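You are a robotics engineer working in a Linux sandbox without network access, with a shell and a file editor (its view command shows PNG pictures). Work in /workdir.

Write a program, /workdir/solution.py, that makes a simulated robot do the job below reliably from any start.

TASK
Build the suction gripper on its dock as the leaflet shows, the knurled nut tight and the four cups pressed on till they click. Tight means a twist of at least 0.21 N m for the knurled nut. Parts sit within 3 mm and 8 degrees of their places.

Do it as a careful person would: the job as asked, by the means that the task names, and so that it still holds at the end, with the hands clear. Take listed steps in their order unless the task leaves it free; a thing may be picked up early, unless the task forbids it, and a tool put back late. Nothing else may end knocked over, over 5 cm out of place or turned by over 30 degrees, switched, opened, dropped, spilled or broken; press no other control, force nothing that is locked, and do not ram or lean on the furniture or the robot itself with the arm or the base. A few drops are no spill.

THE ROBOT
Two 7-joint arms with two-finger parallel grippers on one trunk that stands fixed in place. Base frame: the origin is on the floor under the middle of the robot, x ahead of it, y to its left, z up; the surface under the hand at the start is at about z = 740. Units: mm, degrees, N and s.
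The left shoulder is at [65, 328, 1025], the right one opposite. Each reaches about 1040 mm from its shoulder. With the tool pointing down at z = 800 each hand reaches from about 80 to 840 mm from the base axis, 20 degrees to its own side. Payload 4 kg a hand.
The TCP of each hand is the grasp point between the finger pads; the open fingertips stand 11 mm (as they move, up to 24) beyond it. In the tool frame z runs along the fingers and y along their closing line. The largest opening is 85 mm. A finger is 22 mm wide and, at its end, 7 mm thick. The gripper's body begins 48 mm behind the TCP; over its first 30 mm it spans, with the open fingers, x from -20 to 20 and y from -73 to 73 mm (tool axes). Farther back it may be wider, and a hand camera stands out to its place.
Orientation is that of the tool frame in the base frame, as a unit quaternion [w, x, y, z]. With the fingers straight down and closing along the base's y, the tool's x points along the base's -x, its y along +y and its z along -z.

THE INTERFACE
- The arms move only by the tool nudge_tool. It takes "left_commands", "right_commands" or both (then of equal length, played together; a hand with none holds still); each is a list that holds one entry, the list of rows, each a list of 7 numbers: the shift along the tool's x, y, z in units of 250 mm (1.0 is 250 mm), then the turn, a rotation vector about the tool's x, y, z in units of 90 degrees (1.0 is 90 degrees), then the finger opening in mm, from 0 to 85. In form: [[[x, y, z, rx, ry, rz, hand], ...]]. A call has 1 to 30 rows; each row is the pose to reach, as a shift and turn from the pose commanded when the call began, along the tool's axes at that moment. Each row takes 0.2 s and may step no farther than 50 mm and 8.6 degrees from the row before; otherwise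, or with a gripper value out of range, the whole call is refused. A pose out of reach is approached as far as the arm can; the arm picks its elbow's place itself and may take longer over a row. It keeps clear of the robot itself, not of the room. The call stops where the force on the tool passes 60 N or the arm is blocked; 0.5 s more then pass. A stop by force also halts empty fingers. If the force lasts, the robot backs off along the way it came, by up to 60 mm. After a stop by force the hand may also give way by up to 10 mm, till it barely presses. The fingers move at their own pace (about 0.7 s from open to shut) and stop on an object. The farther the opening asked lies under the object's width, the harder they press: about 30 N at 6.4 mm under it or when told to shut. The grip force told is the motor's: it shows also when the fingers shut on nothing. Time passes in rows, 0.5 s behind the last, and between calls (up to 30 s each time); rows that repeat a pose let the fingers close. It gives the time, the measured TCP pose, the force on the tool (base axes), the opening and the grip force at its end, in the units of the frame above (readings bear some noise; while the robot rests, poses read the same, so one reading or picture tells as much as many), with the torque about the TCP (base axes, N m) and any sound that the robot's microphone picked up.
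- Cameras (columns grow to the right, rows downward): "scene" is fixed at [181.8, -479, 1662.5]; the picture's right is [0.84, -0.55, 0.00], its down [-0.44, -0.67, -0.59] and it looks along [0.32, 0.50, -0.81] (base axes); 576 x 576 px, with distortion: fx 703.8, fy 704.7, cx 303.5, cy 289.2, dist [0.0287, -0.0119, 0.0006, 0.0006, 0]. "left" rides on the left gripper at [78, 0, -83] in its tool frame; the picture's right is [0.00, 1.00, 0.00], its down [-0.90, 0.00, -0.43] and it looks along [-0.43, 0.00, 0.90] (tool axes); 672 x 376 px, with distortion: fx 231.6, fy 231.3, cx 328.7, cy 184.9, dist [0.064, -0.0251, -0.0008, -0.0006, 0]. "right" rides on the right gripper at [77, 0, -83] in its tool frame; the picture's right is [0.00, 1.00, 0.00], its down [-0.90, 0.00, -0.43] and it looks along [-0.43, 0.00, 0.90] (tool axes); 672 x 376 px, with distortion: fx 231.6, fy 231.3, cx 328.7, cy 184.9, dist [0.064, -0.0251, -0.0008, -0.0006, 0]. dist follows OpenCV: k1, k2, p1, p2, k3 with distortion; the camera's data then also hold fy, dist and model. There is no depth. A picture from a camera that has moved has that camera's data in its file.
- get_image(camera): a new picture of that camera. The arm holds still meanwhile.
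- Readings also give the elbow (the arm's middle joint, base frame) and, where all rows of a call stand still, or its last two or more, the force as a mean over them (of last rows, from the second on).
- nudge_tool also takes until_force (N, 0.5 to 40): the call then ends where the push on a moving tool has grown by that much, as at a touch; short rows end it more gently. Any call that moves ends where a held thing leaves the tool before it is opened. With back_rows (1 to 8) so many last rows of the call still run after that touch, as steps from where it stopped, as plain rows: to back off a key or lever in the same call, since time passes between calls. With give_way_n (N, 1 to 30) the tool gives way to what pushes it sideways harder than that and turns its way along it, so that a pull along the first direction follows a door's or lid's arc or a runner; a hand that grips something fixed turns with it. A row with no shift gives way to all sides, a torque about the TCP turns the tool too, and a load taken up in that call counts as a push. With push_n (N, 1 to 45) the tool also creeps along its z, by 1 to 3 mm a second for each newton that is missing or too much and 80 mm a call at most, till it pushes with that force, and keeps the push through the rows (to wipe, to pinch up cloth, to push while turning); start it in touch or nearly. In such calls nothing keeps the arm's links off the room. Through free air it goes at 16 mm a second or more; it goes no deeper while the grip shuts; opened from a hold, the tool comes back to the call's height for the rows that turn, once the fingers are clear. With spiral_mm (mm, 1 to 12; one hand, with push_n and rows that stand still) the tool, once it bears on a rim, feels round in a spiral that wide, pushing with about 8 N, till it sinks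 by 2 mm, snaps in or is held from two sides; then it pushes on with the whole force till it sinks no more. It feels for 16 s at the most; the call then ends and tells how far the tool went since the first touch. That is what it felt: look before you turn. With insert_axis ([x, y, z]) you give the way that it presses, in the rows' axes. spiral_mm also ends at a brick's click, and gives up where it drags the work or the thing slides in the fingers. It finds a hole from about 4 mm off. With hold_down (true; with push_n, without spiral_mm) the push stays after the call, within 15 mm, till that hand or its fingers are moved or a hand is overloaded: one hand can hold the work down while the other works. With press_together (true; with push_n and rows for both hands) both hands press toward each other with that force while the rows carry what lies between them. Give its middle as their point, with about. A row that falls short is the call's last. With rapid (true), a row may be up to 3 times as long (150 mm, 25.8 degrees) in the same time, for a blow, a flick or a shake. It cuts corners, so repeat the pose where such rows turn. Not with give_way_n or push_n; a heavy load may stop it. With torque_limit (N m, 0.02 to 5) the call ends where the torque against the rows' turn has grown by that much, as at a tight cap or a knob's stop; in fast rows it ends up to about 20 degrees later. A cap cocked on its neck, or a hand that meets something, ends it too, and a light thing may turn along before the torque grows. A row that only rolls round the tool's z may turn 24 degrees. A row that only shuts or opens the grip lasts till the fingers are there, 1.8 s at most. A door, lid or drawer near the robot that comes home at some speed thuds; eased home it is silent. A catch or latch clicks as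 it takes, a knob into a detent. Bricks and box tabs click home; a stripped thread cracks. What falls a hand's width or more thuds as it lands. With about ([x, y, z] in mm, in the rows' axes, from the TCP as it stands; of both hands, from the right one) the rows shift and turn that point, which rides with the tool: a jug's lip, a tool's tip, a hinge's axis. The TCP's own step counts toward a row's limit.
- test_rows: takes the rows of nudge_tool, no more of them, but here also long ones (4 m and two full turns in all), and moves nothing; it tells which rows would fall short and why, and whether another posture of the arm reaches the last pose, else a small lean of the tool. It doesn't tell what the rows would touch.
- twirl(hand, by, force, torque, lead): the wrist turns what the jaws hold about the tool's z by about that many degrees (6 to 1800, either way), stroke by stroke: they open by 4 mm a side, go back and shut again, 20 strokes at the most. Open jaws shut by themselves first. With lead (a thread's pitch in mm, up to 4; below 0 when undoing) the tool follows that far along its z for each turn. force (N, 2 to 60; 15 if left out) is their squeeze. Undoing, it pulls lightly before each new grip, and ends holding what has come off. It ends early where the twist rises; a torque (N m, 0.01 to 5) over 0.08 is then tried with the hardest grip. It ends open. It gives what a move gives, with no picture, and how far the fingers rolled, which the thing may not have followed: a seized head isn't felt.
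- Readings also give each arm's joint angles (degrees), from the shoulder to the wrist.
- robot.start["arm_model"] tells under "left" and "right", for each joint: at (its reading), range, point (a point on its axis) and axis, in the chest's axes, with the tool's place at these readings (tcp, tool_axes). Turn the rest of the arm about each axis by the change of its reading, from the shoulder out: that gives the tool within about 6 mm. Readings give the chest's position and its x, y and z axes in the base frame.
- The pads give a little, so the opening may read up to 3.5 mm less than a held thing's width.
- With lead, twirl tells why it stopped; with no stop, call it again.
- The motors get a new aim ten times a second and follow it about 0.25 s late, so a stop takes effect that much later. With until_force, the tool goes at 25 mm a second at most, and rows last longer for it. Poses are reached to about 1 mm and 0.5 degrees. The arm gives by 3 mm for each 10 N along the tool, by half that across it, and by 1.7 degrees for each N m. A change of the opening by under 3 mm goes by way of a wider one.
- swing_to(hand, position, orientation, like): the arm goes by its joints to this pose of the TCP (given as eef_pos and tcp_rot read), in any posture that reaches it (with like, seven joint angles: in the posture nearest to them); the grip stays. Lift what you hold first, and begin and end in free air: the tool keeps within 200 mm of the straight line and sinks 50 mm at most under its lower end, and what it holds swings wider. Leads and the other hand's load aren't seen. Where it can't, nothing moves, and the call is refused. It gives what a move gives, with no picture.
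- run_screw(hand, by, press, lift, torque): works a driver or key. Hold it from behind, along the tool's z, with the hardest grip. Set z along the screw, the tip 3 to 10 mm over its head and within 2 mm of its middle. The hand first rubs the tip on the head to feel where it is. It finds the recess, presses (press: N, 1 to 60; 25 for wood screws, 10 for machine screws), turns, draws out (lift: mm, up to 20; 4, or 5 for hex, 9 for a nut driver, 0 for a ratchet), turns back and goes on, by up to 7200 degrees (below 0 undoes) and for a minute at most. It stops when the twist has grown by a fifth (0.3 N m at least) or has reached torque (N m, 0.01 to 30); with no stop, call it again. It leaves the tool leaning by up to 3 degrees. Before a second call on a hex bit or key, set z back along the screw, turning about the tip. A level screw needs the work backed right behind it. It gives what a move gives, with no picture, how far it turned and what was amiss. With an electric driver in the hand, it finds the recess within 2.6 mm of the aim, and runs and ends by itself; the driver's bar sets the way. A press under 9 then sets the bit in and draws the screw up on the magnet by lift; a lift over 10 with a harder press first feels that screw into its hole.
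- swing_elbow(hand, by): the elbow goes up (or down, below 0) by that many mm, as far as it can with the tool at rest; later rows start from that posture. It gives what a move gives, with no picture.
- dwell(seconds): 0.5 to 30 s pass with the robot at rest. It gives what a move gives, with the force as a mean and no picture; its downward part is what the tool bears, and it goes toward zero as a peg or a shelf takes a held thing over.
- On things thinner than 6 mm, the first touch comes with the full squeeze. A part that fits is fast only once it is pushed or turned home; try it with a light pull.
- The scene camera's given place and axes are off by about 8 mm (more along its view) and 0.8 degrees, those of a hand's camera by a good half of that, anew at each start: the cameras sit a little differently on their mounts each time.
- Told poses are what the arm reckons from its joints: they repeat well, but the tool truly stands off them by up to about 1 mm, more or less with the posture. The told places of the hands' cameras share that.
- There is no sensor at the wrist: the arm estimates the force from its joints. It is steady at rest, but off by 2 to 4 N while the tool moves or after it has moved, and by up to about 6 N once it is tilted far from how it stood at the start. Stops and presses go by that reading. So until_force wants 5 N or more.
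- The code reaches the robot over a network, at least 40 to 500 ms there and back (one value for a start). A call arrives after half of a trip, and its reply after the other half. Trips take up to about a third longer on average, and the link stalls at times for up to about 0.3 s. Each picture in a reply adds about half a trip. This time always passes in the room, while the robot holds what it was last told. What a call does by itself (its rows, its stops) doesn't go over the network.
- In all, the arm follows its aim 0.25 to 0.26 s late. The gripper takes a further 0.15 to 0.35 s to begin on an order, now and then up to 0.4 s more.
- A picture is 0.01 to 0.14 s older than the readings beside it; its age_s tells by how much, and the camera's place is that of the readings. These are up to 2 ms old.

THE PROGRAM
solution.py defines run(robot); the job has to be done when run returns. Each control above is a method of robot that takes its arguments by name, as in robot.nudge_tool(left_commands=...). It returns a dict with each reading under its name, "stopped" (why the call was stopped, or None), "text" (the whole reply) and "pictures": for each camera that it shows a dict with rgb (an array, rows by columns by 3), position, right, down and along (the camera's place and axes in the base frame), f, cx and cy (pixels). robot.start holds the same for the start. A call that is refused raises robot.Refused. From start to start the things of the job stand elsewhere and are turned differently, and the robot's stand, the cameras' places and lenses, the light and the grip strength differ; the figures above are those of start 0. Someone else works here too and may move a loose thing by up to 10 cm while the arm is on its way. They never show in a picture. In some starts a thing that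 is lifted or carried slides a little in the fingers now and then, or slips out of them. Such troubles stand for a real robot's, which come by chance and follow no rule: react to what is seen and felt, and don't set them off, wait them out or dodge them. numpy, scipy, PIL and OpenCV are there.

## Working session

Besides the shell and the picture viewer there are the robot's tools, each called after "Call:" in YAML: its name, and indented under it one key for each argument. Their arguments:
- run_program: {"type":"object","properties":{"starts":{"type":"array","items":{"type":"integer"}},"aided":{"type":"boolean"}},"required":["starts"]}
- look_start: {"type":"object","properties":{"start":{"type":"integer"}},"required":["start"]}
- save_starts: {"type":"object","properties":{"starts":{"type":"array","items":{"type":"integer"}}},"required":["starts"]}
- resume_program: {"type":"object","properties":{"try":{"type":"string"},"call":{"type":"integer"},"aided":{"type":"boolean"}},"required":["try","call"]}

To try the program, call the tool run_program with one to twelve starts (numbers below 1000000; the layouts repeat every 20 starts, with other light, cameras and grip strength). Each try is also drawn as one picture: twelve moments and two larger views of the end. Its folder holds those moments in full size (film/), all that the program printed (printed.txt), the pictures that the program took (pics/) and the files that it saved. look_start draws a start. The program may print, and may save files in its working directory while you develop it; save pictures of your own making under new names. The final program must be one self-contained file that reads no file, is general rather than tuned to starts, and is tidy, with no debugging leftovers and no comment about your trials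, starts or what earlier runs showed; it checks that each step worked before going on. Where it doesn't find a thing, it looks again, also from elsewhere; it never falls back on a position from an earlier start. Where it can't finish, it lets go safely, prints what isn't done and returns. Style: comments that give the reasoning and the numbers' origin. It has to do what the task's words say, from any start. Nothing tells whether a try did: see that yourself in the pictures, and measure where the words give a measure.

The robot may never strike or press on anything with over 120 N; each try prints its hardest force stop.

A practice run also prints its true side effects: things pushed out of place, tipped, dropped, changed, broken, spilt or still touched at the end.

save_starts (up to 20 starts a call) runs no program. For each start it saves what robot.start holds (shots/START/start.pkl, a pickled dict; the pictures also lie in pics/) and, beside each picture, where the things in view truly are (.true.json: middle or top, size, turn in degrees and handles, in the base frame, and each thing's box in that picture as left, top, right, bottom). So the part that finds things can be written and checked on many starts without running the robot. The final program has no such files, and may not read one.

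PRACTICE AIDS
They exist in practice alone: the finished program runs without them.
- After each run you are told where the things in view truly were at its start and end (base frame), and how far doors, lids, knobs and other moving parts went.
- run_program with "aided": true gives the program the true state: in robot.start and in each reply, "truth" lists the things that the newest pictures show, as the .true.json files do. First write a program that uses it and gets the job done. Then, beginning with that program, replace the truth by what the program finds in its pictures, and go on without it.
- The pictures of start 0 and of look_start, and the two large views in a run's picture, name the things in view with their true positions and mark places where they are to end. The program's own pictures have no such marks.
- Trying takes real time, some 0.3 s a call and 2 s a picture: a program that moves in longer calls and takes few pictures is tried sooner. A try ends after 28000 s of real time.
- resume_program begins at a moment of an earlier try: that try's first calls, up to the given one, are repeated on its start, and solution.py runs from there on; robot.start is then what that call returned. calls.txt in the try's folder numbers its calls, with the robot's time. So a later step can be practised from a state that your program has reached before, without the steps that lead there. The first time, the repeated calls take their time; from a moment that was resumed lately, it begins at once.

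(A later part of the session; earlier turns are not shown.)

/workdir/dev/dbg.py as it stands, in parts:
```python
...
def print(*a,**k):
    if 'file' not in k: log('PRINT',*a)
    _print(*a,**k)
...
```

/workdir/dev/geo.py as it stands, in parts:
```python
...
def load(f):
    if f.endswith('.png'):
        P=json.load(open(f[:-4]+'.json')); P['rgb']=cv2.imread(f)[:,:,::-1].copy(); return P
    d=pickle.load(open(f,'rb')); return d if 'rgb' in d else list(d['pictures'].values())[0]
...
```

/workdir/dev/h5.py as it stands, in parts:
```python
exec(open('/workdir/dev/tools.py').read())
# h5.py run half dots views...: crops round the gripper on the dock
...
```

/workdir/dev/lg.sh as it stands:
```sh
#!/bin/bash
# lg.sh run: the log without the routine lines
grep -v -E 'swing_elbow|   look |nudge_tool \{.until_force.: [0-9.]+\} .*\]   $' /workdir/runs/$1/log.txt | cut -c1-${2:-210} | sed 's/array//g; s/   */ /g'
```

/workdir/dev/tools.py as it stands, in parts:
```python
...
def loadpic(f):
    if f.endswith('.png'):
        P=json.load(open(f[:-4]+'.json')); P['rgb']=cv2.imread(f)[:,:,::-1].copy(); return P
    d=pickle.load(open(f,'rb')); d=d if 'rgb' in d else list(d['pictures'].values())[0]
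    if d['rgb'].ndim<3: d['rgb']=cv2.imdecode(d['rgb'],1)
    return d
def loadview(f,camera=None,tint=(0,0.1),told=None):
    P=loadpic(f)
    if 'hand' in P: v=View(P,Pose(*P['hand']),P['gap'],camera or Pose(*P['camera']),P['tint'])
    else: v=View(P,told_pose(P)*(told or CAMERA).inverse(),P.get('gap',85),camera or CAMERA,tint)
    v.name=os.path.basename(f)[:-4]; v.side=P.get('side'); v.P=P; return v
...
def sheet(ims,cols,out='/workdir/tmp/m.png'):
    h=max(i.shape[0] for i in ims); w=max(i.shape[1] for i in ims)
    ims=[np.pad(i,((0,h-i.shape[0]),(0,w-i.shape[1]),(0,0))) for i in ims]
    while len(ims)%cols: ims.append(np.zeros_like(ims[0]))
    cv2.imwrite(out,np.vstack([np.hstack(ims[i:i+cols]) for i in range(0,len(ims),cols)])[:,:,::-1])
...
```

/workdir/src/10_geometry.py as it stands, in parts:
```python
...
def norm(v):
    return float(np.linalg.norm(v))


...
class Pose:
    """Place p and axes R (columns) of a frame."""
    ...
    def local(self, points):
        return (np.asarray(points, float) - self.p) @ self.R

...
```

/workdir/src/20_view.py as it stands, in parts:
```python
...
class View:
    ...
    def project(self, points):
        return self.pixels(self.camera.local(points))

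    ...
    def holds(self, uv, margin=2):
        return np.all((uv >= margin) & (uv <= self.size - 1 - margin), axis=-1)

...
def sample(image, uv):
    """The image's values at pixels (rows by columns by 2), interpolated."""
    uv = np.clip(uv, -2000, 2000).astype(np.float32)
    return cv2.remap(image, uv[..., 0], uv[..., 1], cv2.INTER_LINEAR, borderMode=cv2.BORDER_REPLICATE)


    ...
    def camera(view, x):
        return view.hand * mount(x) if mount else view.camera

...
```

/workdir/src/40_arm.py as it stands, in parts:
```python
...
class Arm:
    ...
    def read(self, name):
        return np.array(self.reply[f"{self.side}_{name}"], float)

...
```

View /workdir/tmp/m.png

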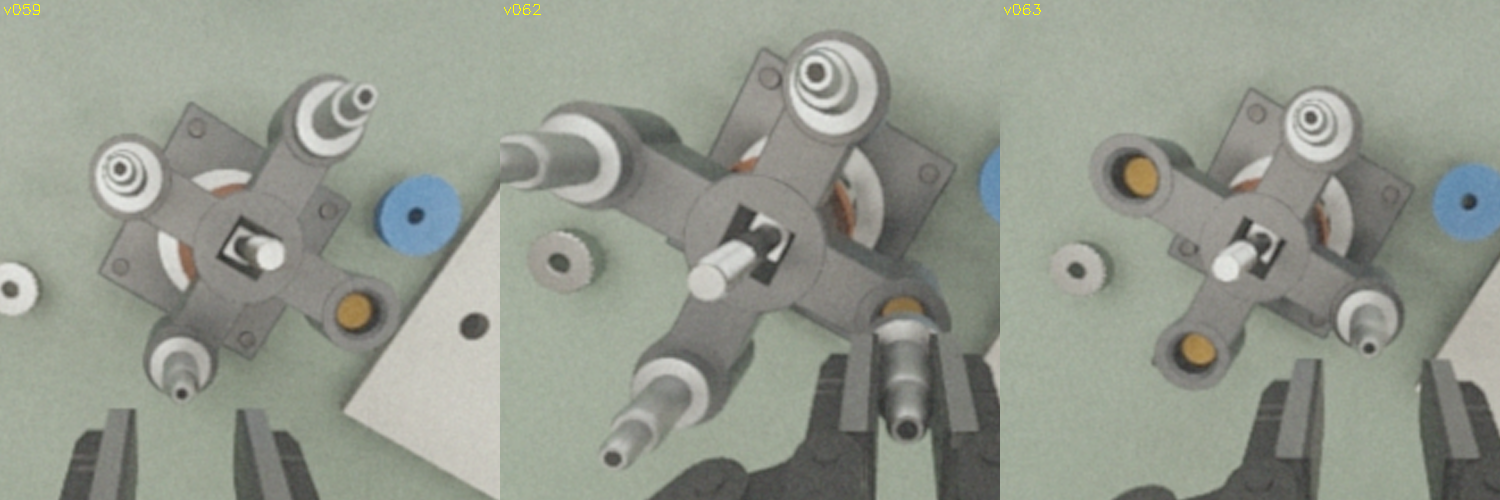

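```bash
cd /workdir && dev/lg.sh 013_start1 190 | sed -n '264,282p'; echo; dev/lg.sh 013_start2 190 | grep -B12 -A14 'PRINT'; for s in 2 3 5; do echo == $s; dev/lg.sh 013_start$s 170 | grep -E 'heard.: .[^s]|FAILED|NOT HOME|SEARCH|END|GONE|UNTW|short|confirm'; done
```

```text
1279.6 c439 NOT HOME cup [ 2.18 0.34 -2.77 0.13] TRUE [585.0, 4.0, 885.0] tilt 6 err [ 2.8 -1.1 22.8]
1279.6 c439 SEARCH ['cup']
1371.8 c481 now cup [516.1 -7.2 757.8] tilt 0.0 yaw 0.0 m1.34 moved 130.4 
1371.8 c481 PRINT Trying again: the cup is not on its seat.
1371.8 c481 PLAN r cup [516.1 -7.2 757.8] t0 c4.5/5.0 y120 l-12 w41 tip24.0 -> port 1 +0.0 y120 l-12 (0.2s)
1379.6 c483 GONE cup [516.1 -7.2 757.8] tilt 0.0 yaw 0.0 m1.34 
1387.7 c486 PLAN none Step(kind='cup', port=1, seat=150, entry=162)
1387.7 c486 PLAN l cup [378.7 152.9 757.8] t180 c5.0/5.9 y-30 l-45 w36 tip24.4 -> [475. 125.] t82 +0.0 y-120 l53 (4.2s)
1402.3 c490 now cup [381.5 151.9 757.8] tilt 180.0 yaw 0.0 m1.40 moved 3.0 TRUE [380.0, 153.0, 758.0] tilt 180 err [ 1.5 -1.1 -0.2]
1411.0 c492 now cup [379. 154.2 757.8] tilt 180.0 yaw -180.0 m1.50 moved 3.4 TRUE [380.0, 153.0, 758.0] tilt 180 err [-1. 1.2 -0.2]
1411.0 c492 PLAN l cup [379. 154.2 757.8] t180 c4.8/5.5 y-120 l-45 w36 tip24.4 -> [475. 125.] t82 +0.0 y-120 l53 (0.9s)
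1422.8 c496 now cup [379.1 150.4 757.8] tilt 180.0 yaw 0.0 m1.51 moved 3.9 TRUE [380.0, 153.0, 758.0] tilt 180 err [-0.9 -2.6 -0.2]
1434.1 c499 now cup [379.1 154.1 757.8] tilt 180.0 yaw -180.0 m1.51 moved 3.8 TRUE [380.0, 153.0, 758.0] tilt 180 err [-0.9 1.1 -0.2]
1434.1 c499 PLAN l cup [379.1 154.1 757.8] t180 c4.8/5.5 y-120 l-45 w36 tip24.4 -> [475. 125.] t82 +0.0 y-120 l53 (1.1s)
1444.5 c502 now cup [379. 150.3 757.8] tilt 180.0 yaw 0.0 m1.49 moved 3.8 TRUE [380.0, 153.0, 758.0] tilt 180 err [-1. -2.7 -0.2]
1455.5 c505 now cup [379. 154.1 757.8] tilt 180.0 yaw -180.0 m1.53 moved 3.8 TRUE [380.0, 153.0, 758.0] tilt 180 err [-1. 1.1 -0.2]
1455.5 c505 PLAN l cup [379. 154.1 757.8] t180 c4.8/5.5 y-120 l-45 w36 tip24.4 -> [475. 125.] t82 +0.0 y-120 l53 (0.9s)
1465.6 c508 now cup [379.1 150. 757.8] tilt 180.0 yaw 0.0 m1.44 moved 4.1 TRUE [380.0, 153.0, 758.0] tilt 180 err [-0.9 -3. -0.2]
1476.8 c511 now cup [378.9 154.3 757.8] tilt 180.0 yaw -180.0 m1.51 moved 4.3 TRUE [380.0, 153.0, 758.0] tilt 180 err [-1.1 1.3 -0.2]

 249.4 c88 now filter [ 577.3 -230.6 763. ] tilt 0.0 yaw 0.0 m1.48 moved 0.7 TRUE [577.0, -231.0, 763.0] tilt 0 err [0.3 0.4 0. ]
 249.4 c88 PLAN r filter [ 577.3 -230.6 763. ] t0 c1.0/3.0 y0 l0 w16 tip9.0 -> port 1 +22.0 y40 l0 (0.7s)
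 257.9 c92 in hand 0.5 [ 0.2 -0.1 0.2 0.1 -0. ] 0.59 [ 0.1 -0.1 0.4 0.2 -0. ] 0.59 TRUE [577.0, -230.0, 763.0] tilt 0 err [ 0.5 0.1 -0.2]
 264.7 c95 in hand 0.5 [-0.2 -0.1 0.1 -0.2 -0. ] 0.56 [-0.2 -0.1 0.2 -0.2 -0. ] 0.55 TRUE [487.0, 2.0, 882.0] tilt 0 err [-0. 0.6 -0. ]
 264.7 c95 seat (([487.4, 2.6, 830.9]), ([ 0.4, 0.1, -1.1]), 'yaw -0.1 twist -0.2') s0.50
 268.6 c97 lower filter off [-0.16 0.02 22.23]
 271.9 c100 seat (([487.1, 2.9, 831.1]), ([-0.4, 0.2, -0.9]), 'yaw -0.1 twist -0.1') s0.55
 271.9 c100 HOME filter [0.33 0. ] TRUE [488.0, 2.0, 841.0] tilt 0 err [-0.8 0.9 0. ]
 271.9 c100 ==== STEP 5 ('filter', 2, 92, 120) real 341
 271.9 c100 PLAN r filter [ 648.9 -383.6 749. ] t0 c1.8/3.6 y30 l0 w16 tip9.0 -> port 2 +22.0 y30 l0 (1.4s)
 278.8 c102 now filter [ 649.2 -384.6 749. ] tilt 0.0 yaw -0.0 m1.35 moved 1.1 TRUE [649.0, -385.0, 749.0] tilt 0 err [0.2 0.4 0. ]
 278.8 c102 PLAN r filter [ 649.2 -384.6 749. ] t0 c1.2/3.0 y30 l0 w16 tip9.0 -> port 2 +22.0 y30 l0 (0.5s)
 290.6 c107 PRINT Trying again: the filter is not in the fingers as planned.
 290.6 c107 PLAN r filter [ 649.2 -384.6 749. ] t0 c1.2/3.0 y30 l0 w16 tip9.0 -> port 2 +22.0 y30 l0 (1.4s)
 293.8 c109 now filter [ 678.7 -438.4 749. ] tilt 0.0 yaw -0.0 m1.41 moved 61.4 TRUE [679.0, -439.0, 749.0] tilt 0 err [-0.3 0.6 0. ]
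 293.8 c109 GONE filter [ 649.2 -384.6 749. ] tilt 0.0 yaw -0.0 m1.35 TRUE [679.0, -439.0, 749.0] tilt 0 err [-29.8 54.4 0. ]
 293.8 c109 PLAN none Step(kind='filter', port=2, seat=92, entry=120)
 293.8 c109 PLAN r filter [ 678.7 -438.4 749. ] t0 c1.5/3.3 y30 l0 w16 tip9.0 -> port 2 +22.0 y30 l0 (1.3s)
 297.4 c111 now filter [ 678.5 -438.9 749. ] tilt 0.0 yaw 0.0 m1.46 moved 0.5 TRUE [679.0, -439.0, 749.0] tilt 0 err [-0.5 0.1 0. ]
 297.4 c111 PLAN r filter [ 678.5 -438.9 749. ] t0 c1.3/3.1 y30 l0 w16 tip9.0 -> port 2 +22.0 y30 l0 (0.6s)
 305.1 c115 in hand 0.2 [ 0.3 -0.1 0.1 -0. 0. ] 0.54 [ 0.3 -0.1 0.2 -0.1 0. ] 0.54 TRUE [679.0, -439.0, 749.0] tilt 1 err [-0.2 0.3 -0.1]
 312.6 c118 in hand 0.2 [-0.1 -0.1 0.2 -0. -0. ] 0.69 [-0.2 -0.1 0.3 -0. -0. ] 0.70 TRUE [437.0, -48.0, 883.0] tilt 1 err [ 0.1 -0.2 -0.6]
 312.6 c118 seat (([435.1, -49.3, 831.1]), ([ 0.1, -0.3, -0.9]), 'yaw -0.1 twist -0.2') s0.52
 316.8 c120 lower filter off [-0.13 -0.16 22.15]
 320.1 c123 seat (([435. , -49.4, 831.2]), ([-0.3, 0. , -0.8]), 'yaw 0.0 twist -0.1') s0.58
 320.1 c123 HOME filter [0.32 0. ] TRUE [435.0, -50.0, 841.0] tilt 0 err [0.2 0.6 0. ]
 320.1 c123 ==== STEP 6 ('filter', 3, 92, 120) real 402
== 2
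 63.0 c22 confirm board [ 530.9 -301. 751. ] tilt 0.0 yaw -88.8 m1.41 -> board [ 530.8 -301.9 751. ] tilt 0.0 yaw -88.9 m1.36 3s
 82.0 c24 confirm dock [488.1 -52.7 821. ] tilt 0.0 yaw -0.1 m1.37 -> dock [487.8 -52.9 821. ] tilt 0.0 yaw -0.1 m1.43 2s
 293.8 c109 GONE filter [ 649.2 -384.6 749. ] tilt 0.0 yaw -0.0 m1.35 TRUE [679.0, -439.0, 749.0] tilt 0 err [-29.8 54.4 0. ]
 832.9 c284 END real 1138 cpu 107
== 3
 65.1 c22 confirm board [ 522.2 -152.1 751. ] tilt 0.0 yaw -89.9 m1.45 -> board [ 522.7 -152.4 751. ] tilt 0.0 yaw -89.8 m1.64 7s
 85.2 c24 confirm dock [486. 102.1 821. ] tilt 0.0 yaw 0.5 m1.46 -> dock [485.4 102.2 821. ] tilt 0.0 yaw 0.0 m1.51 2s
 860.3 c277 END real 1147 cpu 105
== 5
 67.4 c22 confirm board [ 572.9 -200.9 751. ] tilt 0.0 yaw -89.8 m1.37 -> board [ 574. -201.1 751. ] tilt 0.0 yaw -89.7 m1.53 7s
 99.7 c24 confirm dock [537.8 49.9 821. ] tilt 0.0 yaw 0.1 m1.40 -> dock [537.4 50. 821. ] tilt 0.0 yaw 0.1 m1.35 3s
 403.3 c141 GONE cup [730.5 -37.3 757.8] tilt 0.0 yaw 0.0 m1.44 
 897.1 c286 GONE cup [ 699.2 -122.2 757.9] tilt 82.3 yaw 62.3 m0.94 TRUE [690.0, -127.0, 758.0] tilt 83 err [ 9.2 4.8 -0.1]
 980.1 c324 END real 1288 cpu 146
```

```bash
cd /workdir && dev/lg.sh 013_start5 190 | awk '$1>330 && $1<470' | grep -v -E 'seat|in hand'; dev/lg.sh 013_start5 190 | awk '$1>880' | grep -v -E 'seat'; python3 - <<'E'
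import pickle,glob
last=None
for f in sorted(glob.glob('/workdir/runs/013_start5/v*.pkl')):
    P=pickle.load(open(f,'rb')); c=[(u['centre'],u['tilt']) for u in P['truth'] or [] if u['name']=='suction cup' and u['centre'][0]>640]
    if c and c!=last: print(f[-8:],P['hand'][0].round(),c); last=c
E
```

```text
 332.6 c109 HOME filter [0.32 0. ] TRUE [589.0, 50.0, 841.0] tilt 0 err [ 1.3 -0.4 0. ]
 332.6 c109 ==== STEP 4 ('filter', 1, 92, 120) real 430
 332.6 c109 PLAN l filter [432.3 -51.3 749. ] t0 c1.5/3.4 y-40 l0 w16 tip9.0 -> port 1 +22.0 y-40 l0 (2.7s)
 339.9 c111 now filter [432.5 -50.7 749. ] tilt 0.0 yaw 0.0 m1.34 moved 0.6 TRUE [432.0, -51.0, 749.0] tilt 0 err [0.5 0.3 0. ]
 339.9 c111 PLAN l filter [432.5 -50.7 749. ] t0 c1.0/2.9 y-40 l0 w16 tip9.0 -> port 1 +22.0 y-40 l0 (0.8s)
 357.0 c119 lower filter off [-0.22 -0.24 22.22]
 360.6 c122 HOME filter [0.3 0. ] TRUE [537.0, 101.0, 841.0] tilt 0 err [1.2 0.6 0. ]
 360.6 c122 ==== STEP 5 ('filter', 2, 92, 120) real 466
 360.6 c122 PLAN r filter [ 719.5 -325.6 749. ] t0 c1.9/3.9 y0 l0 w16 tip9.0 -> port 2 +22.0 y0 l0 (1.7s)
 372.3 c126 now filter [ 719.1 -325.3 749. ] tilt 0.0 yaw -0.0 m1.34 moved 0.5 TRUE [718.0, -326.0, 749.0] tilt 0 err [1.1 0.7 0. ]
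 372.3 c126 PLAN r filter [ 719.1 -325.3 749. ] t0 c1.4/3.4 y0 l0 w16 tip9.0 -> port 2 +22.0 y0 l0 (0.8s)
 394.1 c136 lower filter off [-0.27 0.01 22.07]
 397.8 c139 HOME filter [0.24 0. ] TRUE [485.0, 49.0, 841.0] tilt 0 err [1.2 1.4 0. ]
 397.8 c139 ==== STEP 6 ('filter', 3, 92, 120) real 510
 397.8 c139 PLAN r filter [675.5 -70.5 749. ] t0 c3.0/5.1 y0 l0 w16 tip9.0 -> port 3 +22.0 y-30 l0 (0.7s)
 403.3 c141 now filter [675.9 -69. 749. ] tilt 0.0 yaw -0.0 m1.36 moved 1.5 TRUE [675.0, -70.0, 749.0] tilt 0 err [0.9 1. 0. ]
 403.3 c141 now cup [ 696.7 -124.2 757.9] tilt 82.3 yaw 73.0 m0.89 moved 93.2 TRUE [700.0, -122.0, 763.0] tilt 101 err [-3.3 -2.2 -5.1]
 403.3 c141 GONE cup [730.5 -37.3 757.8] tilt 0.0 yaw 0.0 m1.44 
 403.3 c141 PLAN r filter [675.9 -69. 749. ] t0 c2.6/4.8 y10 l0 w16 tip9.0 -> port 3 +22.0 y50 l0 (0.4s)
 422.2 c150 lower filter off [-0.22 0.67 21.7 ]
 426.3 c153 HOME filter [0.29 0. ] TRUE [537.0, -2.0, 841.0] tilt 0 err [ 0.4 -0.2 0. ]
 426.3 c153 ==== STEP 7 ('stem', 0, 111.5, 120) real 545
 426.3 c153 PLAN l stem [348.5 0.9 765. ] t0 c0.7/1.0 y0 l0 w14 tip17.0 -> port 0 +0.0 y0 l0 (1.6s)
 437.6 c156 now stem [348.1 2. 765. ] tilt 0.0 yaw -0.0 m1.28 moved 1.1 TRUE [348.0, 3.0, 765.0] tilt 0 err [ 0.1 -1. 0. ]
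 437.6 c156 PLAN l stem [348.1 2. 765. ] t0 c0.2/0.6 y0 l0 w14 tip17.0 -> port 0 +0.0 y0 l0 (0.2s)
 457.5 c165 lower stem off [-0.22 0.21 -0.42]
 461.1 c168 HOME stem [-1.06 -0.26 -1.74 0.6 ] TRUE [589.0, 49.0, 876.0] tilt 0 err [0.3 0.4 0.5]
 461.1 c168 ==== STEP 8 ('stem', 1, 111.5, 120) real 585
 461.1 c168 PLAN l stem [ 369.5 -107.9 765. ] t0 c0.8/0.9 y0 l0 w14 tip17.0 -> port 1 +0.0 y0 l0 (0.9s)
 466.9 c170 now stem [ 369.7 -106.9 765. ] tilt 0.0 yaw -0.0 m1.35 moved 1.1 TRUE [370.0, -106.0, 765.0] tilt 0 err [-0.3 -0.9 0. ]
 466.9 c170 PLAN l stem [ 369.7 -106.9 765. ] t0 c0.3/0.4 y0 l0 w14 tip17.0 -> port 1 +0.0 y0 l0 (0.2s)
 880.1 c279 in hand 0.4 [-0.1 -0. -0. -0.2 0. ] 0.53 [-0.1 0. 0. -0.2 0. ] 0.53 TRUE [483.0, 50.0, 932.0] tilt 0 err [0.9 0.9 0.2]
 884.9 c281 nudge_tool {'until_force': 8.0} [485.6 52.2 934.2] F [-2.4 -1.1 6.2] gap 40.0 j [ 43 40 3 68 -2 71 -40] {'heard': 'snap'} 
 884.9 c281 lower cup off [0.45 0.5 0.98]
 889.0 c284 HOME cup [0.82 0.76 0.58 0.64] TRUE [485.0, 52.0, 908.0] tilt 0 err [ 0.2 -0.4 -0.2]
 889.0 c284 ==== STEP 16 ('cup', 3, 150, 162) real 1182
 889.0 c284 PLAN r cup [ 699.2 -122.2 757.9] t82 c2.5/2.6 y62 l0 w36 tip20.6 -> [375. -50.] t82 +-0.0 y80 l0 (3.2s)
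 897.1 c286 now cup [ 689.3 -127.3 757.9] tilt 82.3 yaw 67.3 m1.36 moved 11.1 TRUE [690.0, -127.0, 758.0] tilt 83 err [-0.7 -0.3 -0.1]
 897.1 c286 GONE cup [ 699.2 -122.2 757.9] tilt 82.3 yaw 62.3 m0.94 TRUE [690.0, -127.0, 758.0] tilt 83 err [ 9.2 4.8 -0.1]
 897.1 c286 PLAN r cup [ 689.3 -127.3 757.9] t82 c2.7/2.7 y67 l0 w41 tip36.9 -> [375. -50.] t82 +0.0 y80 l0 (0.1s)
 906.1 c290 in hand 0.6 [-0.1 0.2 -0.3 0.8 -0. ] 0.34 [-0.1 0.2 -0.2 0.9 -0. ] 0.34 TRUE [690.0, -127.0, 758.0] tilt 83 err [-0.6 -0.4 -0. ]
 911.2 c292 in hand 0.9 [-0.1 0.1 0.1 0.3 -0. ] 0.58 [-0.2 0.1 0.1 0.3 -0. ] 0.57 TRUE [375.0, -51.0, 791.0] tilt 83 err [-0.1 -0.8 0.5]
 918.6 c296 now cup [375.6 -50.4 757.9] tilt 82.3 yaw 80.6 m1.36 moved 0.8 TRUE [376.0, -50.0, 758.0] tilt 83 err [-0.4 -0.4 -0.1]
 918.6 c296 PLAN r cup [375.6 -50.4 757.9] t82 c3.8/4.7 y81 l-27 w41 tip26.4 -> [350. -0.] t0 +0.0 y140 l55 (0.1s)
 921.8 c298 now cup [375.8 -49.6 757.9] tilt 82.3 yaw 80.7 m1.41 moved 0.8 TRUE [376.0, -50.0, 758.0] tilt 83 err [-0.2 0.4 -0.1]
 921.8 c298 PLAN r cup [375.8 -49.6 757.9] t82 c3.5/4.4 y81 l-27 w41 tip26.4 -> [350. -0.] t0 +0.0 y140 l55 (0.1s)
 930.5 c302 in hand 0.5 [-0.1 0. -0. -0. -0. ] 0.37 [-0.2 -0. -0.1 0.2 -0. ] 0.35 TRUE [376.0, -50.0, 758.0] tilt 83 err [-0.3 0.2 0.1]
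 936.0 c304 in hand 0.5 [-0.1 0.1 0.1 0.6 -0. ] 0.50 [-0. 0. 0.7 1.2 -0. ] 0.52 TRUE [351.0, 0.0, 793.0] tilt 1 err [ 0.2 -1.9 -0.3]
 943.2 c308 PLAN r cup [350. -0.8 757.8] t0 c1.1/1.3 y50 l0 w41 tip21.8 -> port 3 +0.0 y50 l0 (0.5s)
 948.4 c310 now cup [349.1 1.4 757.8] tilt 0.0 yaw -0.0 m1.48 moved 2.3 TRUE [349.0, 1.0, 758.0] tilt 0 err [ 0.1 0.4 -0.2]
 948.4 c310 PLAN r cup [349.1 1.4 757.8] t0 c0.7/1.0 y50 l0 w41 tip21.8 -> port 3 +0.0 y50 l0 (0.3s)
 957.8 c314 in hand 0.9 [ 0. 0.2 -0.3 -0.6 -0. ] 0.37 [ 0.1 0.3 -0.4 -0.6 -0. ] 0.38 TRUE [350.0, 1.0, 758.0] tilt 1 err [-0.6 -0.1 0. ]
 962.3 c316 in hand 1.0 [ 0. 0. 0. -0.2 -0. ] 0.59 [ 0. 0. 0. -0.2 -0. ] 0.59 TRUE [535.0, -3.0, 932.0] tilt 1 err [-0.2 0.4 -0.4]
 967.4 c318 nudge_tool {'until_force': 8.0} [535.8 -1.2 935.1] F [-2.4 -2.7 5.3] gap 39.6 j [35 41 0 66 0 72 16] {'heard': 'snap'} 
 967.4 c318 lower cup off [-0.1 0.39 0.97]
 971.5 c321 HOME cup [1.22 0.76 1.71 0.71] TRUE [536.0, -2.0, 908.0] tilt 0 err [-1. -0.2 -0.2]
 980.1 c324 END real 1288 cpu 146
v001.pkl [ 346.  499. 1013.] [([730.0, -37.0, 758.0], 0)]
v024.pkl [701.  17. 769.] [([700.0, -122.0, 763.0], 101)]
v060.pkl [ 708. -154.  782.] [([701.0, -123.0, 763.0], 102)]
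v061.pkl [539.  -6. 915.] [([690.0, -127.0, 758.0], 83)]
```

```bash
cd /workdir && dev/lg.sh 013_start5 190 | awk '$1>100 && $1<333' | grep -E 'PLAN|STEP|now'; grep -E 'v02[2-6]' runs/013_start5/log.txt; python3 - <<'E'
import pickle,glob
for f in sorted(glob.glob('/workdir/runs/013_start5/v*.pkl'))[8:27]:
    P=pickle.load(open(f,'rb')); c=[(u['centre'],u['tilt']) for u in P['truth'] or [] if u['name']=='suction cup']
    print(f[-8:],P['side'],P['hand'][0].round(),P['held'] and P['held'][0],c)
E
```

```text
 126.0 c28 now sleeve [622.2 50.9 763. ] tilt 0.0 yaw -0.0 m1.48 moved 0.7 TRUE [621.0, 51.0, 763.0] tilt 0 err [ 1.2 -0.1 0. ]
 126.0 c28 PLAN l sleeve [622.2 50.9 763. ] t0 c1.3/4.7 y0 l0 w50 tip37.0 -> port None +39.9 y0 l0 (0.6s)
 154.9 c40 ==== STEP 1 ('ring', None, 68, 162) real 198
 154.9 c40 PLAN l ring [711.8 100.6 749.4] t0 c3.0/5.0 y0 l12 w54 tip9.7 -> port None +23.4 y0 l12 (0.9s)
 159.2 c42 now ring [710.4 99.6 749.4] tilt 0.0 yaw 0.0 m1.11 moved 1.6 TRUE [710.0, 100.0, 749.0] tilt 0 err [ 0.4 -0.4 0.4]
 159.2 c42 PLAN l ring [710.4 99.6 749.4] t0 c2.4/4.4 y0 l12 w54 tip9.7 -> port None +23.4 y0 l12 (1.1s)
 186.8 c54 ==== STEP 2 ('manifold', None, 88, 162) real 235
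 186.8 c54 PLAN r stem [485.5 -42.9 750.3] t105 c5.3/6.6 y-88 l-45 w23 tip10.0 -> [350. 0.] t0 +2.5 y160 l60 (5.0s)
 201.5 c57 now stem [488. -45.8 750.4] tilt 97.0 yaw -93.7 m1.10 moved 3.9 TRUE [486.0, -44.0, 751.0] tilt 93 err [ 2. -1.8 -0.6]
 201.5 c57 PLAN r stem [488. -45.8 750.4] t97 c4.7/5.9 y-94 l-45 w23 tip9.0 -> [350. 0.] t0 +2.7 y160 l52 (0.7s)
 229.3 c68 now stem [348.5 0.9 765. ] tilt 0.0 yaw -0.0 m1.61 moved 2.0 TRUE [348.0, 3.0, 765.0] tilt 0 err [ 0.5 -2.1 0. ]
 229.3 c68 PLAN l filter [705.3 16.5 749. ] t0 c2.6/2.6 y0 l9 w16 tip5.0 -> [525. 250.] t0 +0.0 y0 l9 (8.3s)
 251.5 c72 now filter [705.3 16.8 749. ] tilt 0.0 yaw -0.0 m1.15 moved 0.3 TRUE [705.0, 17.0, 749.0] tilt 0 err [ 0.3 -0.2 0. ]
 251.5 c72 PLAN l filter [705.3 16.8 749. ] t0 c2.0/2.0 y0 l9 w16 tip5.0 -> [525. 250.] t0 +0.0 y0 l9 (1.7s)
 271.8 c82 now filter [525.6 250. 749. ] tilt 0.0 yaw 0.0 m1.18 moved 0.9 TRUE [525.0, 250.0, 749.0] tilt 0 err [ 0.6 -0. 0. ]
 271.8 c82 PLAN l manifold [417.2 121.1 756. ] t0 c1.1/1.3 y-16 l0 w53 tip13.5 -> port None +0.0 y-45 l0 (0.4s)
 275.4 c84 now stem [ 369. -108.6 765. ] tilt 0.0 yaw -0.0 m1.36 moved 3.7 TRUE [370.0, -106.0, 765.0] tilt 0 err [-1. -2.6 0. ]
 275.4 c84 now manifold [416.4 123.6 756. ] tilt 0.0 yaw 29.0 m1.29 moved 2.6 TRUE [416.0, 124.0, 756.0] tilt 0 err [ 0.4 -0.4 0. ]
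 275.4 c84 PLAN l manifold [416.4 123.6 756. ] t0 c0.4/0.6 y-16 l0 w53 tip13.5 -> port None +0.0 y-45 l0 (0.0s)
 303.8 c96 ==== STEP 3 ('filter', 0, 92, 120) real 390
 303.8 c96 PLAN l filter [525.5 249.9 749. ] t0 c1.5/3.5 y-40 l0 w16 tip9.0 -> port 0 +22.0 y-40 l0 (3.7s)
 311.7 c98 now filter [526.2 250.4 749. ] tilt 0.0 yaw 0.0 m1.38 moved 0.8 TRUE [525.0, 250.0, 749.0] tilt 0 err [1.2 0.4 0. ]
 311.7 c98 PLAN l filter [526.2 250.4 749. ] t0 c0.9/3.0 y-40 l0 w16 tip9.0 -> port 0 +22.0 y-40 l0 (0.4s)
 332.6 c109 ==== STEP 4 ('filter', 1, 92, 120) real 430
 332.6 c109 PLAN l filter [432.3 -51.3 749. ] t0 c1.5/3.4 y-40 l0 w16 tip9.0 -> port 1 +22.0 y-40 l0 (2.7s)
 229.3 c68    look v022 right [366.72  -6.   835.8 ] gap 32.8
 251.5 c72    look v023 left [702.19  16.24 839.2 ] gap 85.2
 260.8 c76    look v024 left [701.49  16.87 769.39] gap 16.0
 264.4 c78    look v025 left [522.42 250.59 804.36] gap 16.0
 271.8 c82    look v026 left [522.18 250.55 839.94] gap 26.0
v009.pkl right [ 461. -135. 1013.] None [([730.0, -37.0, 758.0], 0), ([597.0, -248.0, 772.0], 0), ([552.0, -371.0, 758.0], 0)]
v010.pkl right [ 408.   50. 1013.] None [([730.0, -37.0, 758.0], 0), ([597.0, -248.0, 772.0], 0), ([552.0, -371.0, 758.0], 0)]
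v011.pkl left [623.  51. 867.] None [([730.0, -37.0, 758.0], 0), ([597.0, -248.0, 772.0], 0), ([552.0, -371.0, 758.0], 0)]
v012.pkl left [622.  51. 799.] None [([730.0, -37.0, 758.0], 0), ([597.0, -248.0, 772.0], 0), ([552.0, -371.0, 758.0], 0)]
v013.pkl left [538.  50. 973.] sleeve [([730.0, -37.0, 758.0], 0), ([597.0, -248.0, 772.0], 0), ([552.0, -371.0, 758.0], 0)]
v014.pkl left [539.  50. 931.] None [([730.0, -37.0, 758.0], 0), ([597.0, -248.0, 772.0], 0), ([552.0, -371.0, 758.0], 0)]
v015.pkl left [708. 101. 838.] None [([730.0, -37.0, 758.0], 0), ([597.0, -248.0, 772.0], 0), ([552.0, -371.0, 758.0], 0)]
v016.pkl left [708. 100. 770.] None [([730.0, -37.0, 758.0], 0), ([597.0, -248.0, 772.0], 0), ([552.0, -371.0, 758.0], 0)]
v017.pkl left [535.  49. 945.] ring [([730.0, -37.0, 758.0], 0), ([597.0, -248.0, 772.0], 0), ([552.0, -371.0, 758.0], 0)]
v018.pkl left [536.  50. 932.] None [([730.0, -37.0, 758.0], 0), ([597.0, -248.0, 772.0], 0), ([552.0, -371.0, 758.0], 0)]
v019.pkl right [487. -46. 838.] None [([730.0, -37.0, 758.0], 0), ([597.0, -248.0, 772.0], 0), ([552.0, -371.0, 758.0], 0)]
v020.pkl right [488. -46. 768.] None [([730.0, -37.0, 758.0], 0), ([597.0, -248.0, 772.0], 0), ([552.0, -371.0, 758.0], 0)]
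v021.pkl right [366.  -8. 802.] stem [([730.0, -37.0, 758.0], 0), ([597.0, -248.0, 772.0], 0), ([552.0, -371.0, 758.0], 0)]
v022.pkl right [367.  -6. 836.] None [([730.0, -37.0, 758.0], 0), ([597.0, -248.0, 772.0], 0), ([552.0, -371.0, 758.0], 0)]
v023.pkl left [702.  16. 839.] None [([730.0, -37.0, 758.0], 0), ([597.0, -248.0, 772.0], 0), ([552.0, -371.0, 758.0], 0)]
v024.pkl left [701.  17. 769.] None [([700.0, -122.0, 763.0], 101), ([597.0, -248.0, 772.0], 0), ([552.0, -371.0, 758.0], 0)]
v025.pkl left [522. 251. 804.] filter [([700.0, -122.0, 763.0], 101), ([597.0, -248.0, 772.0], 0), ([552.0, -371.0, 758.0], 0)]
v026.pkl left [522. 251. 840.] None [([700.0, -122.0, 763.0], 101), ([597.0, -248.0, 772.0], 0), ([552.0, -371.0, 758.0], 0)]
v027.pkl left [417. 121. 844.] None [([700.0, -122.0, 763.0], 101), ([597.0, -248.0, 772.0], 0), ([552.0, -371.0, 758.0], 0)]
```

```bash
cd /workdir && grep -E ' c7[2-7] ' runs/013_start5/log.txt | cut -c1-200 | sed 's/array//g; s/   */ /g'; sed -n '70,77p' runs/013_start5/calls.txt; cat > dev/h6.py <<'E'
exec(open('/workdir/dev/tools.py').read())
# h6.py run views...: whole pictures
ims=[]
for n in sys.argv[2:]:
    P=loadpic(f'/workdir/runs/{sys.argv[1]}/v{int(n):03d}.pkl'); im=(255*(P['rgb']/255.)**0.75).astype(np.uint8); cv2.putText(im,n,(3,14),0,0.5,(255,255,0),1); ims.append(im)
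sheet(ims,2)
E
python3 dev/h6.py 013_start5 23 24
```

```text
 251.5 c72 look v023 left [702.19 16.24 839.2 ] gap 85.2
 251.5 c72 now filter [705.3 16.8 749. ] tilt 0.0 yaw -0.0 m1.15 moved 0.3 TRUE [705.0, 17.0, 749.0] tilt 0 err [ 0.3 -0.2 0. ]
 251.5 c72 PLAN l filter [705.3 16.8 749. ] t0 c2.0/2.0 y0 l9 w16 tip5.0 -> [525. 250.] t0 +0.0 y0 l9 (1.7s)
 259.4 c74 nudge_tool {'until_force': 10.0} [701.3 17. 768.7] F [-1.2 -2.9 0.4] gap 25.6 j [ 29 65 3 48 2 58 -29] 
 260.8 c76 look v024 left [701.49 16.87 769.39] gap 16.0
 260.8 c76 in hand 0.4 [-0.2 -0.1 -0.1 -0.1 -0. ] 0.45 [-0.2 -0.1 -0.1 -0. 0. ] 0.47 TRUE [705.0, 17.0, 749.0] tilt 0 err [ 0.2 -0.1 0.1]
70 246.7 s swing_elbow
71 251.5 s nudge_tool
72 251.8 s get_image
73 255.2 s nudge_tool
74 259.4 s nudge_tool
75 260.8 s nudge_tool
76 261.0 s get_image
77 264.4 s nudge_tool
```

View /workdir/tmp/m.png

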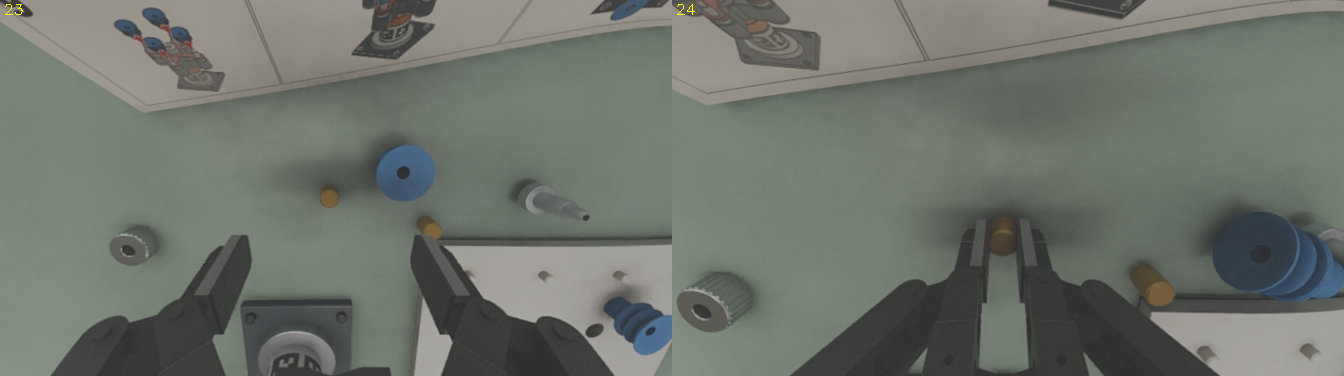

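```bash
cd /workdir && ls tmp | head -50; ls pics | head; ls runs/00[2-8]*/pics | head -60
```

```text
P.pkl
a.py
a.txt
all0.pkl
all1.pkl
all10.pkl
all11.pkl
all12.pkl
all13.pkl
all14.pkl
all15.pkl
all16.pkl
all17.pkl
all18.pkl
all19.pkl
all2.pkl
all3.pkl
all4.pkl
all5.pkl
all6.pkl
all7.pkl
all8.pkl
all9.pkl
b.py
b.txt
c0.npy
cal.pkl
fixed0.pkl
fixed1.pkl
fixed10.pkl
fixed11.pkl
fixed12.pkl
fixed13.pkl
fixed14.pkl
fixed15.pkl
fixed16.pkl
fixed17.pkl
fixed18.pkl
fixed19.pkl
fixed2.pkl
fixed3.pkl
fixed4.pkl
fixed5.pkl
fixed6.pkl
fixed7.pkl
fixed8.pkl
fixed9.pkl
l.png
m.png
m2.png
runs/002_start0/pics:
000_left.json
000_left.png
000_right.json
000_right.png
000_scene.json
000_scene.png
002_scene.json
002_scene.png
004_left.json
004_left.png
007_left.json
007_left.png
009_left.json
009_left.png
011_left.json
011_left.png
016_right.json
016_right.png
018_right.json
018_right.png
021_right.json
021_right.png

runs/003_start0/pics:
000_left.json
000_left.png
000_right.json
000_right.png
000_scene.json
000_scene.png
005_left.json
005_left.png
007_left.json
007_left.png
010_left.json
010_left.png
012_left.json
012_left.png
014_left.json
014_left.png
016_left.json
016_left.png
019_left.json
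019_left.png
021_left.json
021_left.png
023_left.json
023_left.png
025_left.json
025_left.png
028_left.json
028_left.png

runs/004_start0/pics:
000_left.json
000_left.png
000_right.json
000_right.png
000_scene.json
```

```bash
cd /workdir && cat > tmp/leaf.py <<'E'
exec(open('/workdir/dev/tools.py').read())
run='012_start0'
st=pickle.load(open(f'/workdir/runs/{run}/state00.pkl','rb'))
L=[Pose(*p) for k,p,m in st['things'] if k=='leaflet'][0]
S=2.6; W,H=int(430*S),int(305*S)
yy,zz=np.meshgrid(215-np.arange(W)/S,305-np.arange(H)/S)
pts=L(np.dstack([0*yy,yy,zz]))
best=np.full((H,W),1e9); out=np.zeros((H,W,3),np.uint8)
for f in sorted(glob.glob(f'/workdir/runs/{run}/v*.pkl')):
    v=loadview(f); uv=v.project(pts); loc=v.camera.local(pts)
    res=np.maximum(1/np.maximum(np.linalg.norm(np.gradient(uv,axis=0),axis=2),1e-3),1/np.maximum(np.linalg.norm(np.gradient(uv,axis=1),axis=2),1e-3))
    ok=v.holds(uv)&(loc[...,2]>30)&(sample(np.float32(v.hidden),uv)==0)&(res<best)
    out[ok]=sample(v.rgb,uv)[ok]; best[ok]=res[ok]
cv2.imwrite('/workdir/tmp/m.png',(255*(out[:,:,::-1]/255.)**0.75).astype(np.uint8))
E
python3 tmp/leaf.py
```

```text
(no output)
```

View /workdir/tmp/m.png

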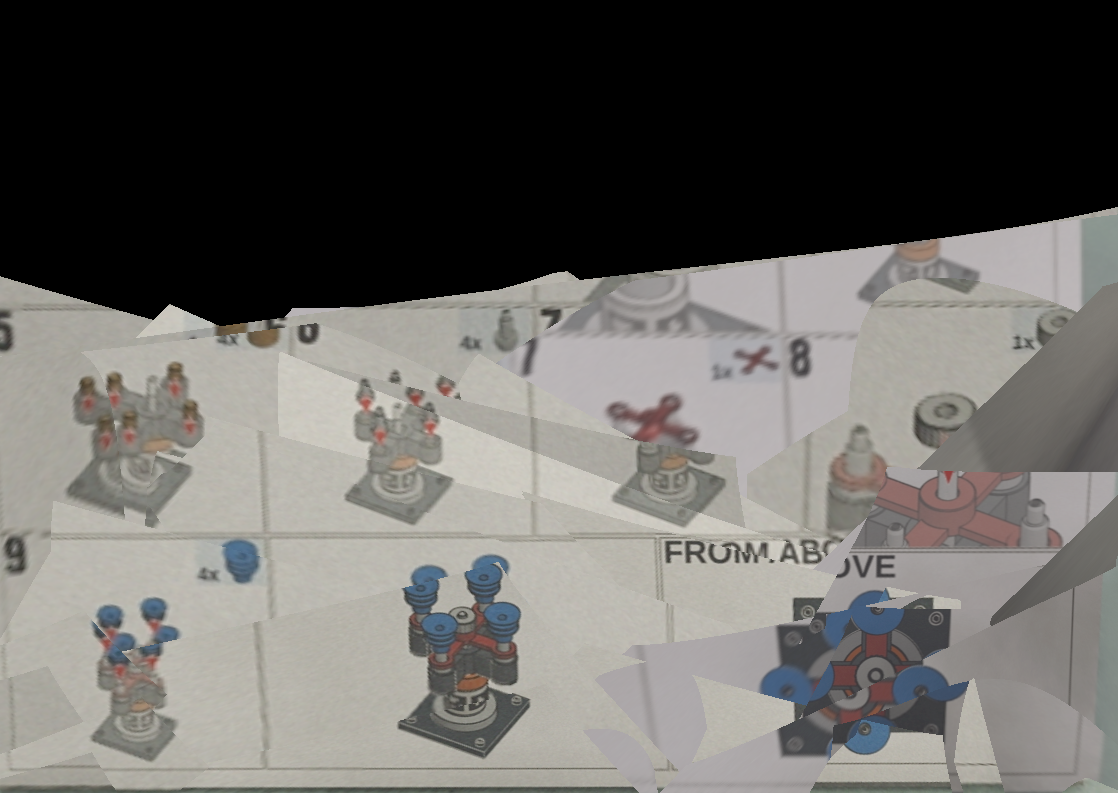

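```bash
cd /workdir && cat > tmp/leaf2.py <<'E'
exec(open('/workdir/dev/tools.py').read())
fs=sorted(glob.glob('/workdir/runs/002_start0/pics/0[01]*_left.png')+glob.glob('/workdir/runs/002_start0/pics/0[12]*_right.png'))[1:]
ims=[]
for f in fs:
    im=cv2.imread(f)[:,:,::-1].copy(); im=cv2.resize(im,None,fx=0.66,fy=0.66,interpolation=cv2.INTER_AREA); cv2.putText(im,f[-14:],(3,14),0,0.5,(255,255,0),1); ims.append(im)
sheet(ims,3)
E
python3 tmp/leaf2.py
```

```text
(no output)
```

View /workdir/tmp/m.png

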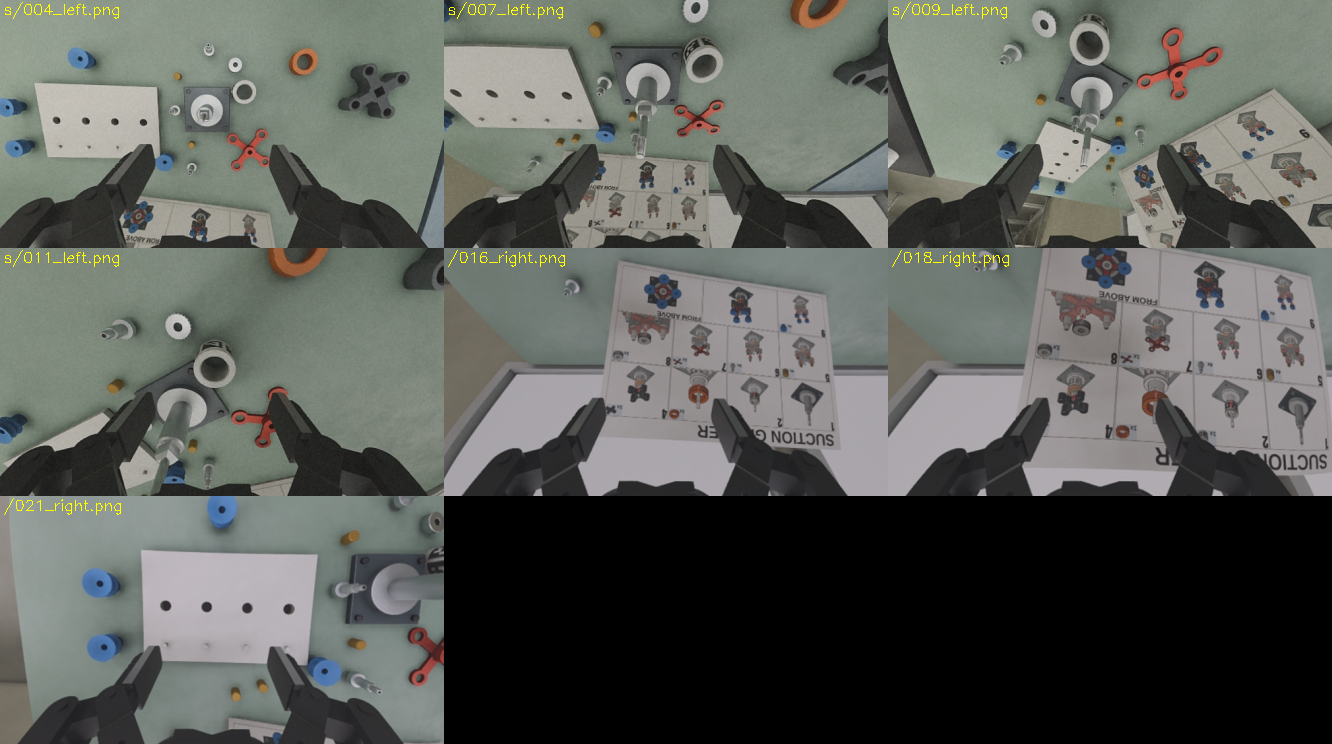

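```bash
cd /workdir && python3 - <<'E'
import cv2,numpy as np
a=cv2.imread('runs/002_start0/pics/018_right.png')[:330,200:672]; a=cv2.rotate(a,cv2.ROTATE_180)
a=cv2.resize(a,None,fx=2.8,fy=2.8,interpolation=cv2.INTER_CUBIC); cv2.imwrite('tmp/m.png',(255*(a/255.)**0.7).astype(np.uint8))
E
```

```text
(no output)
```

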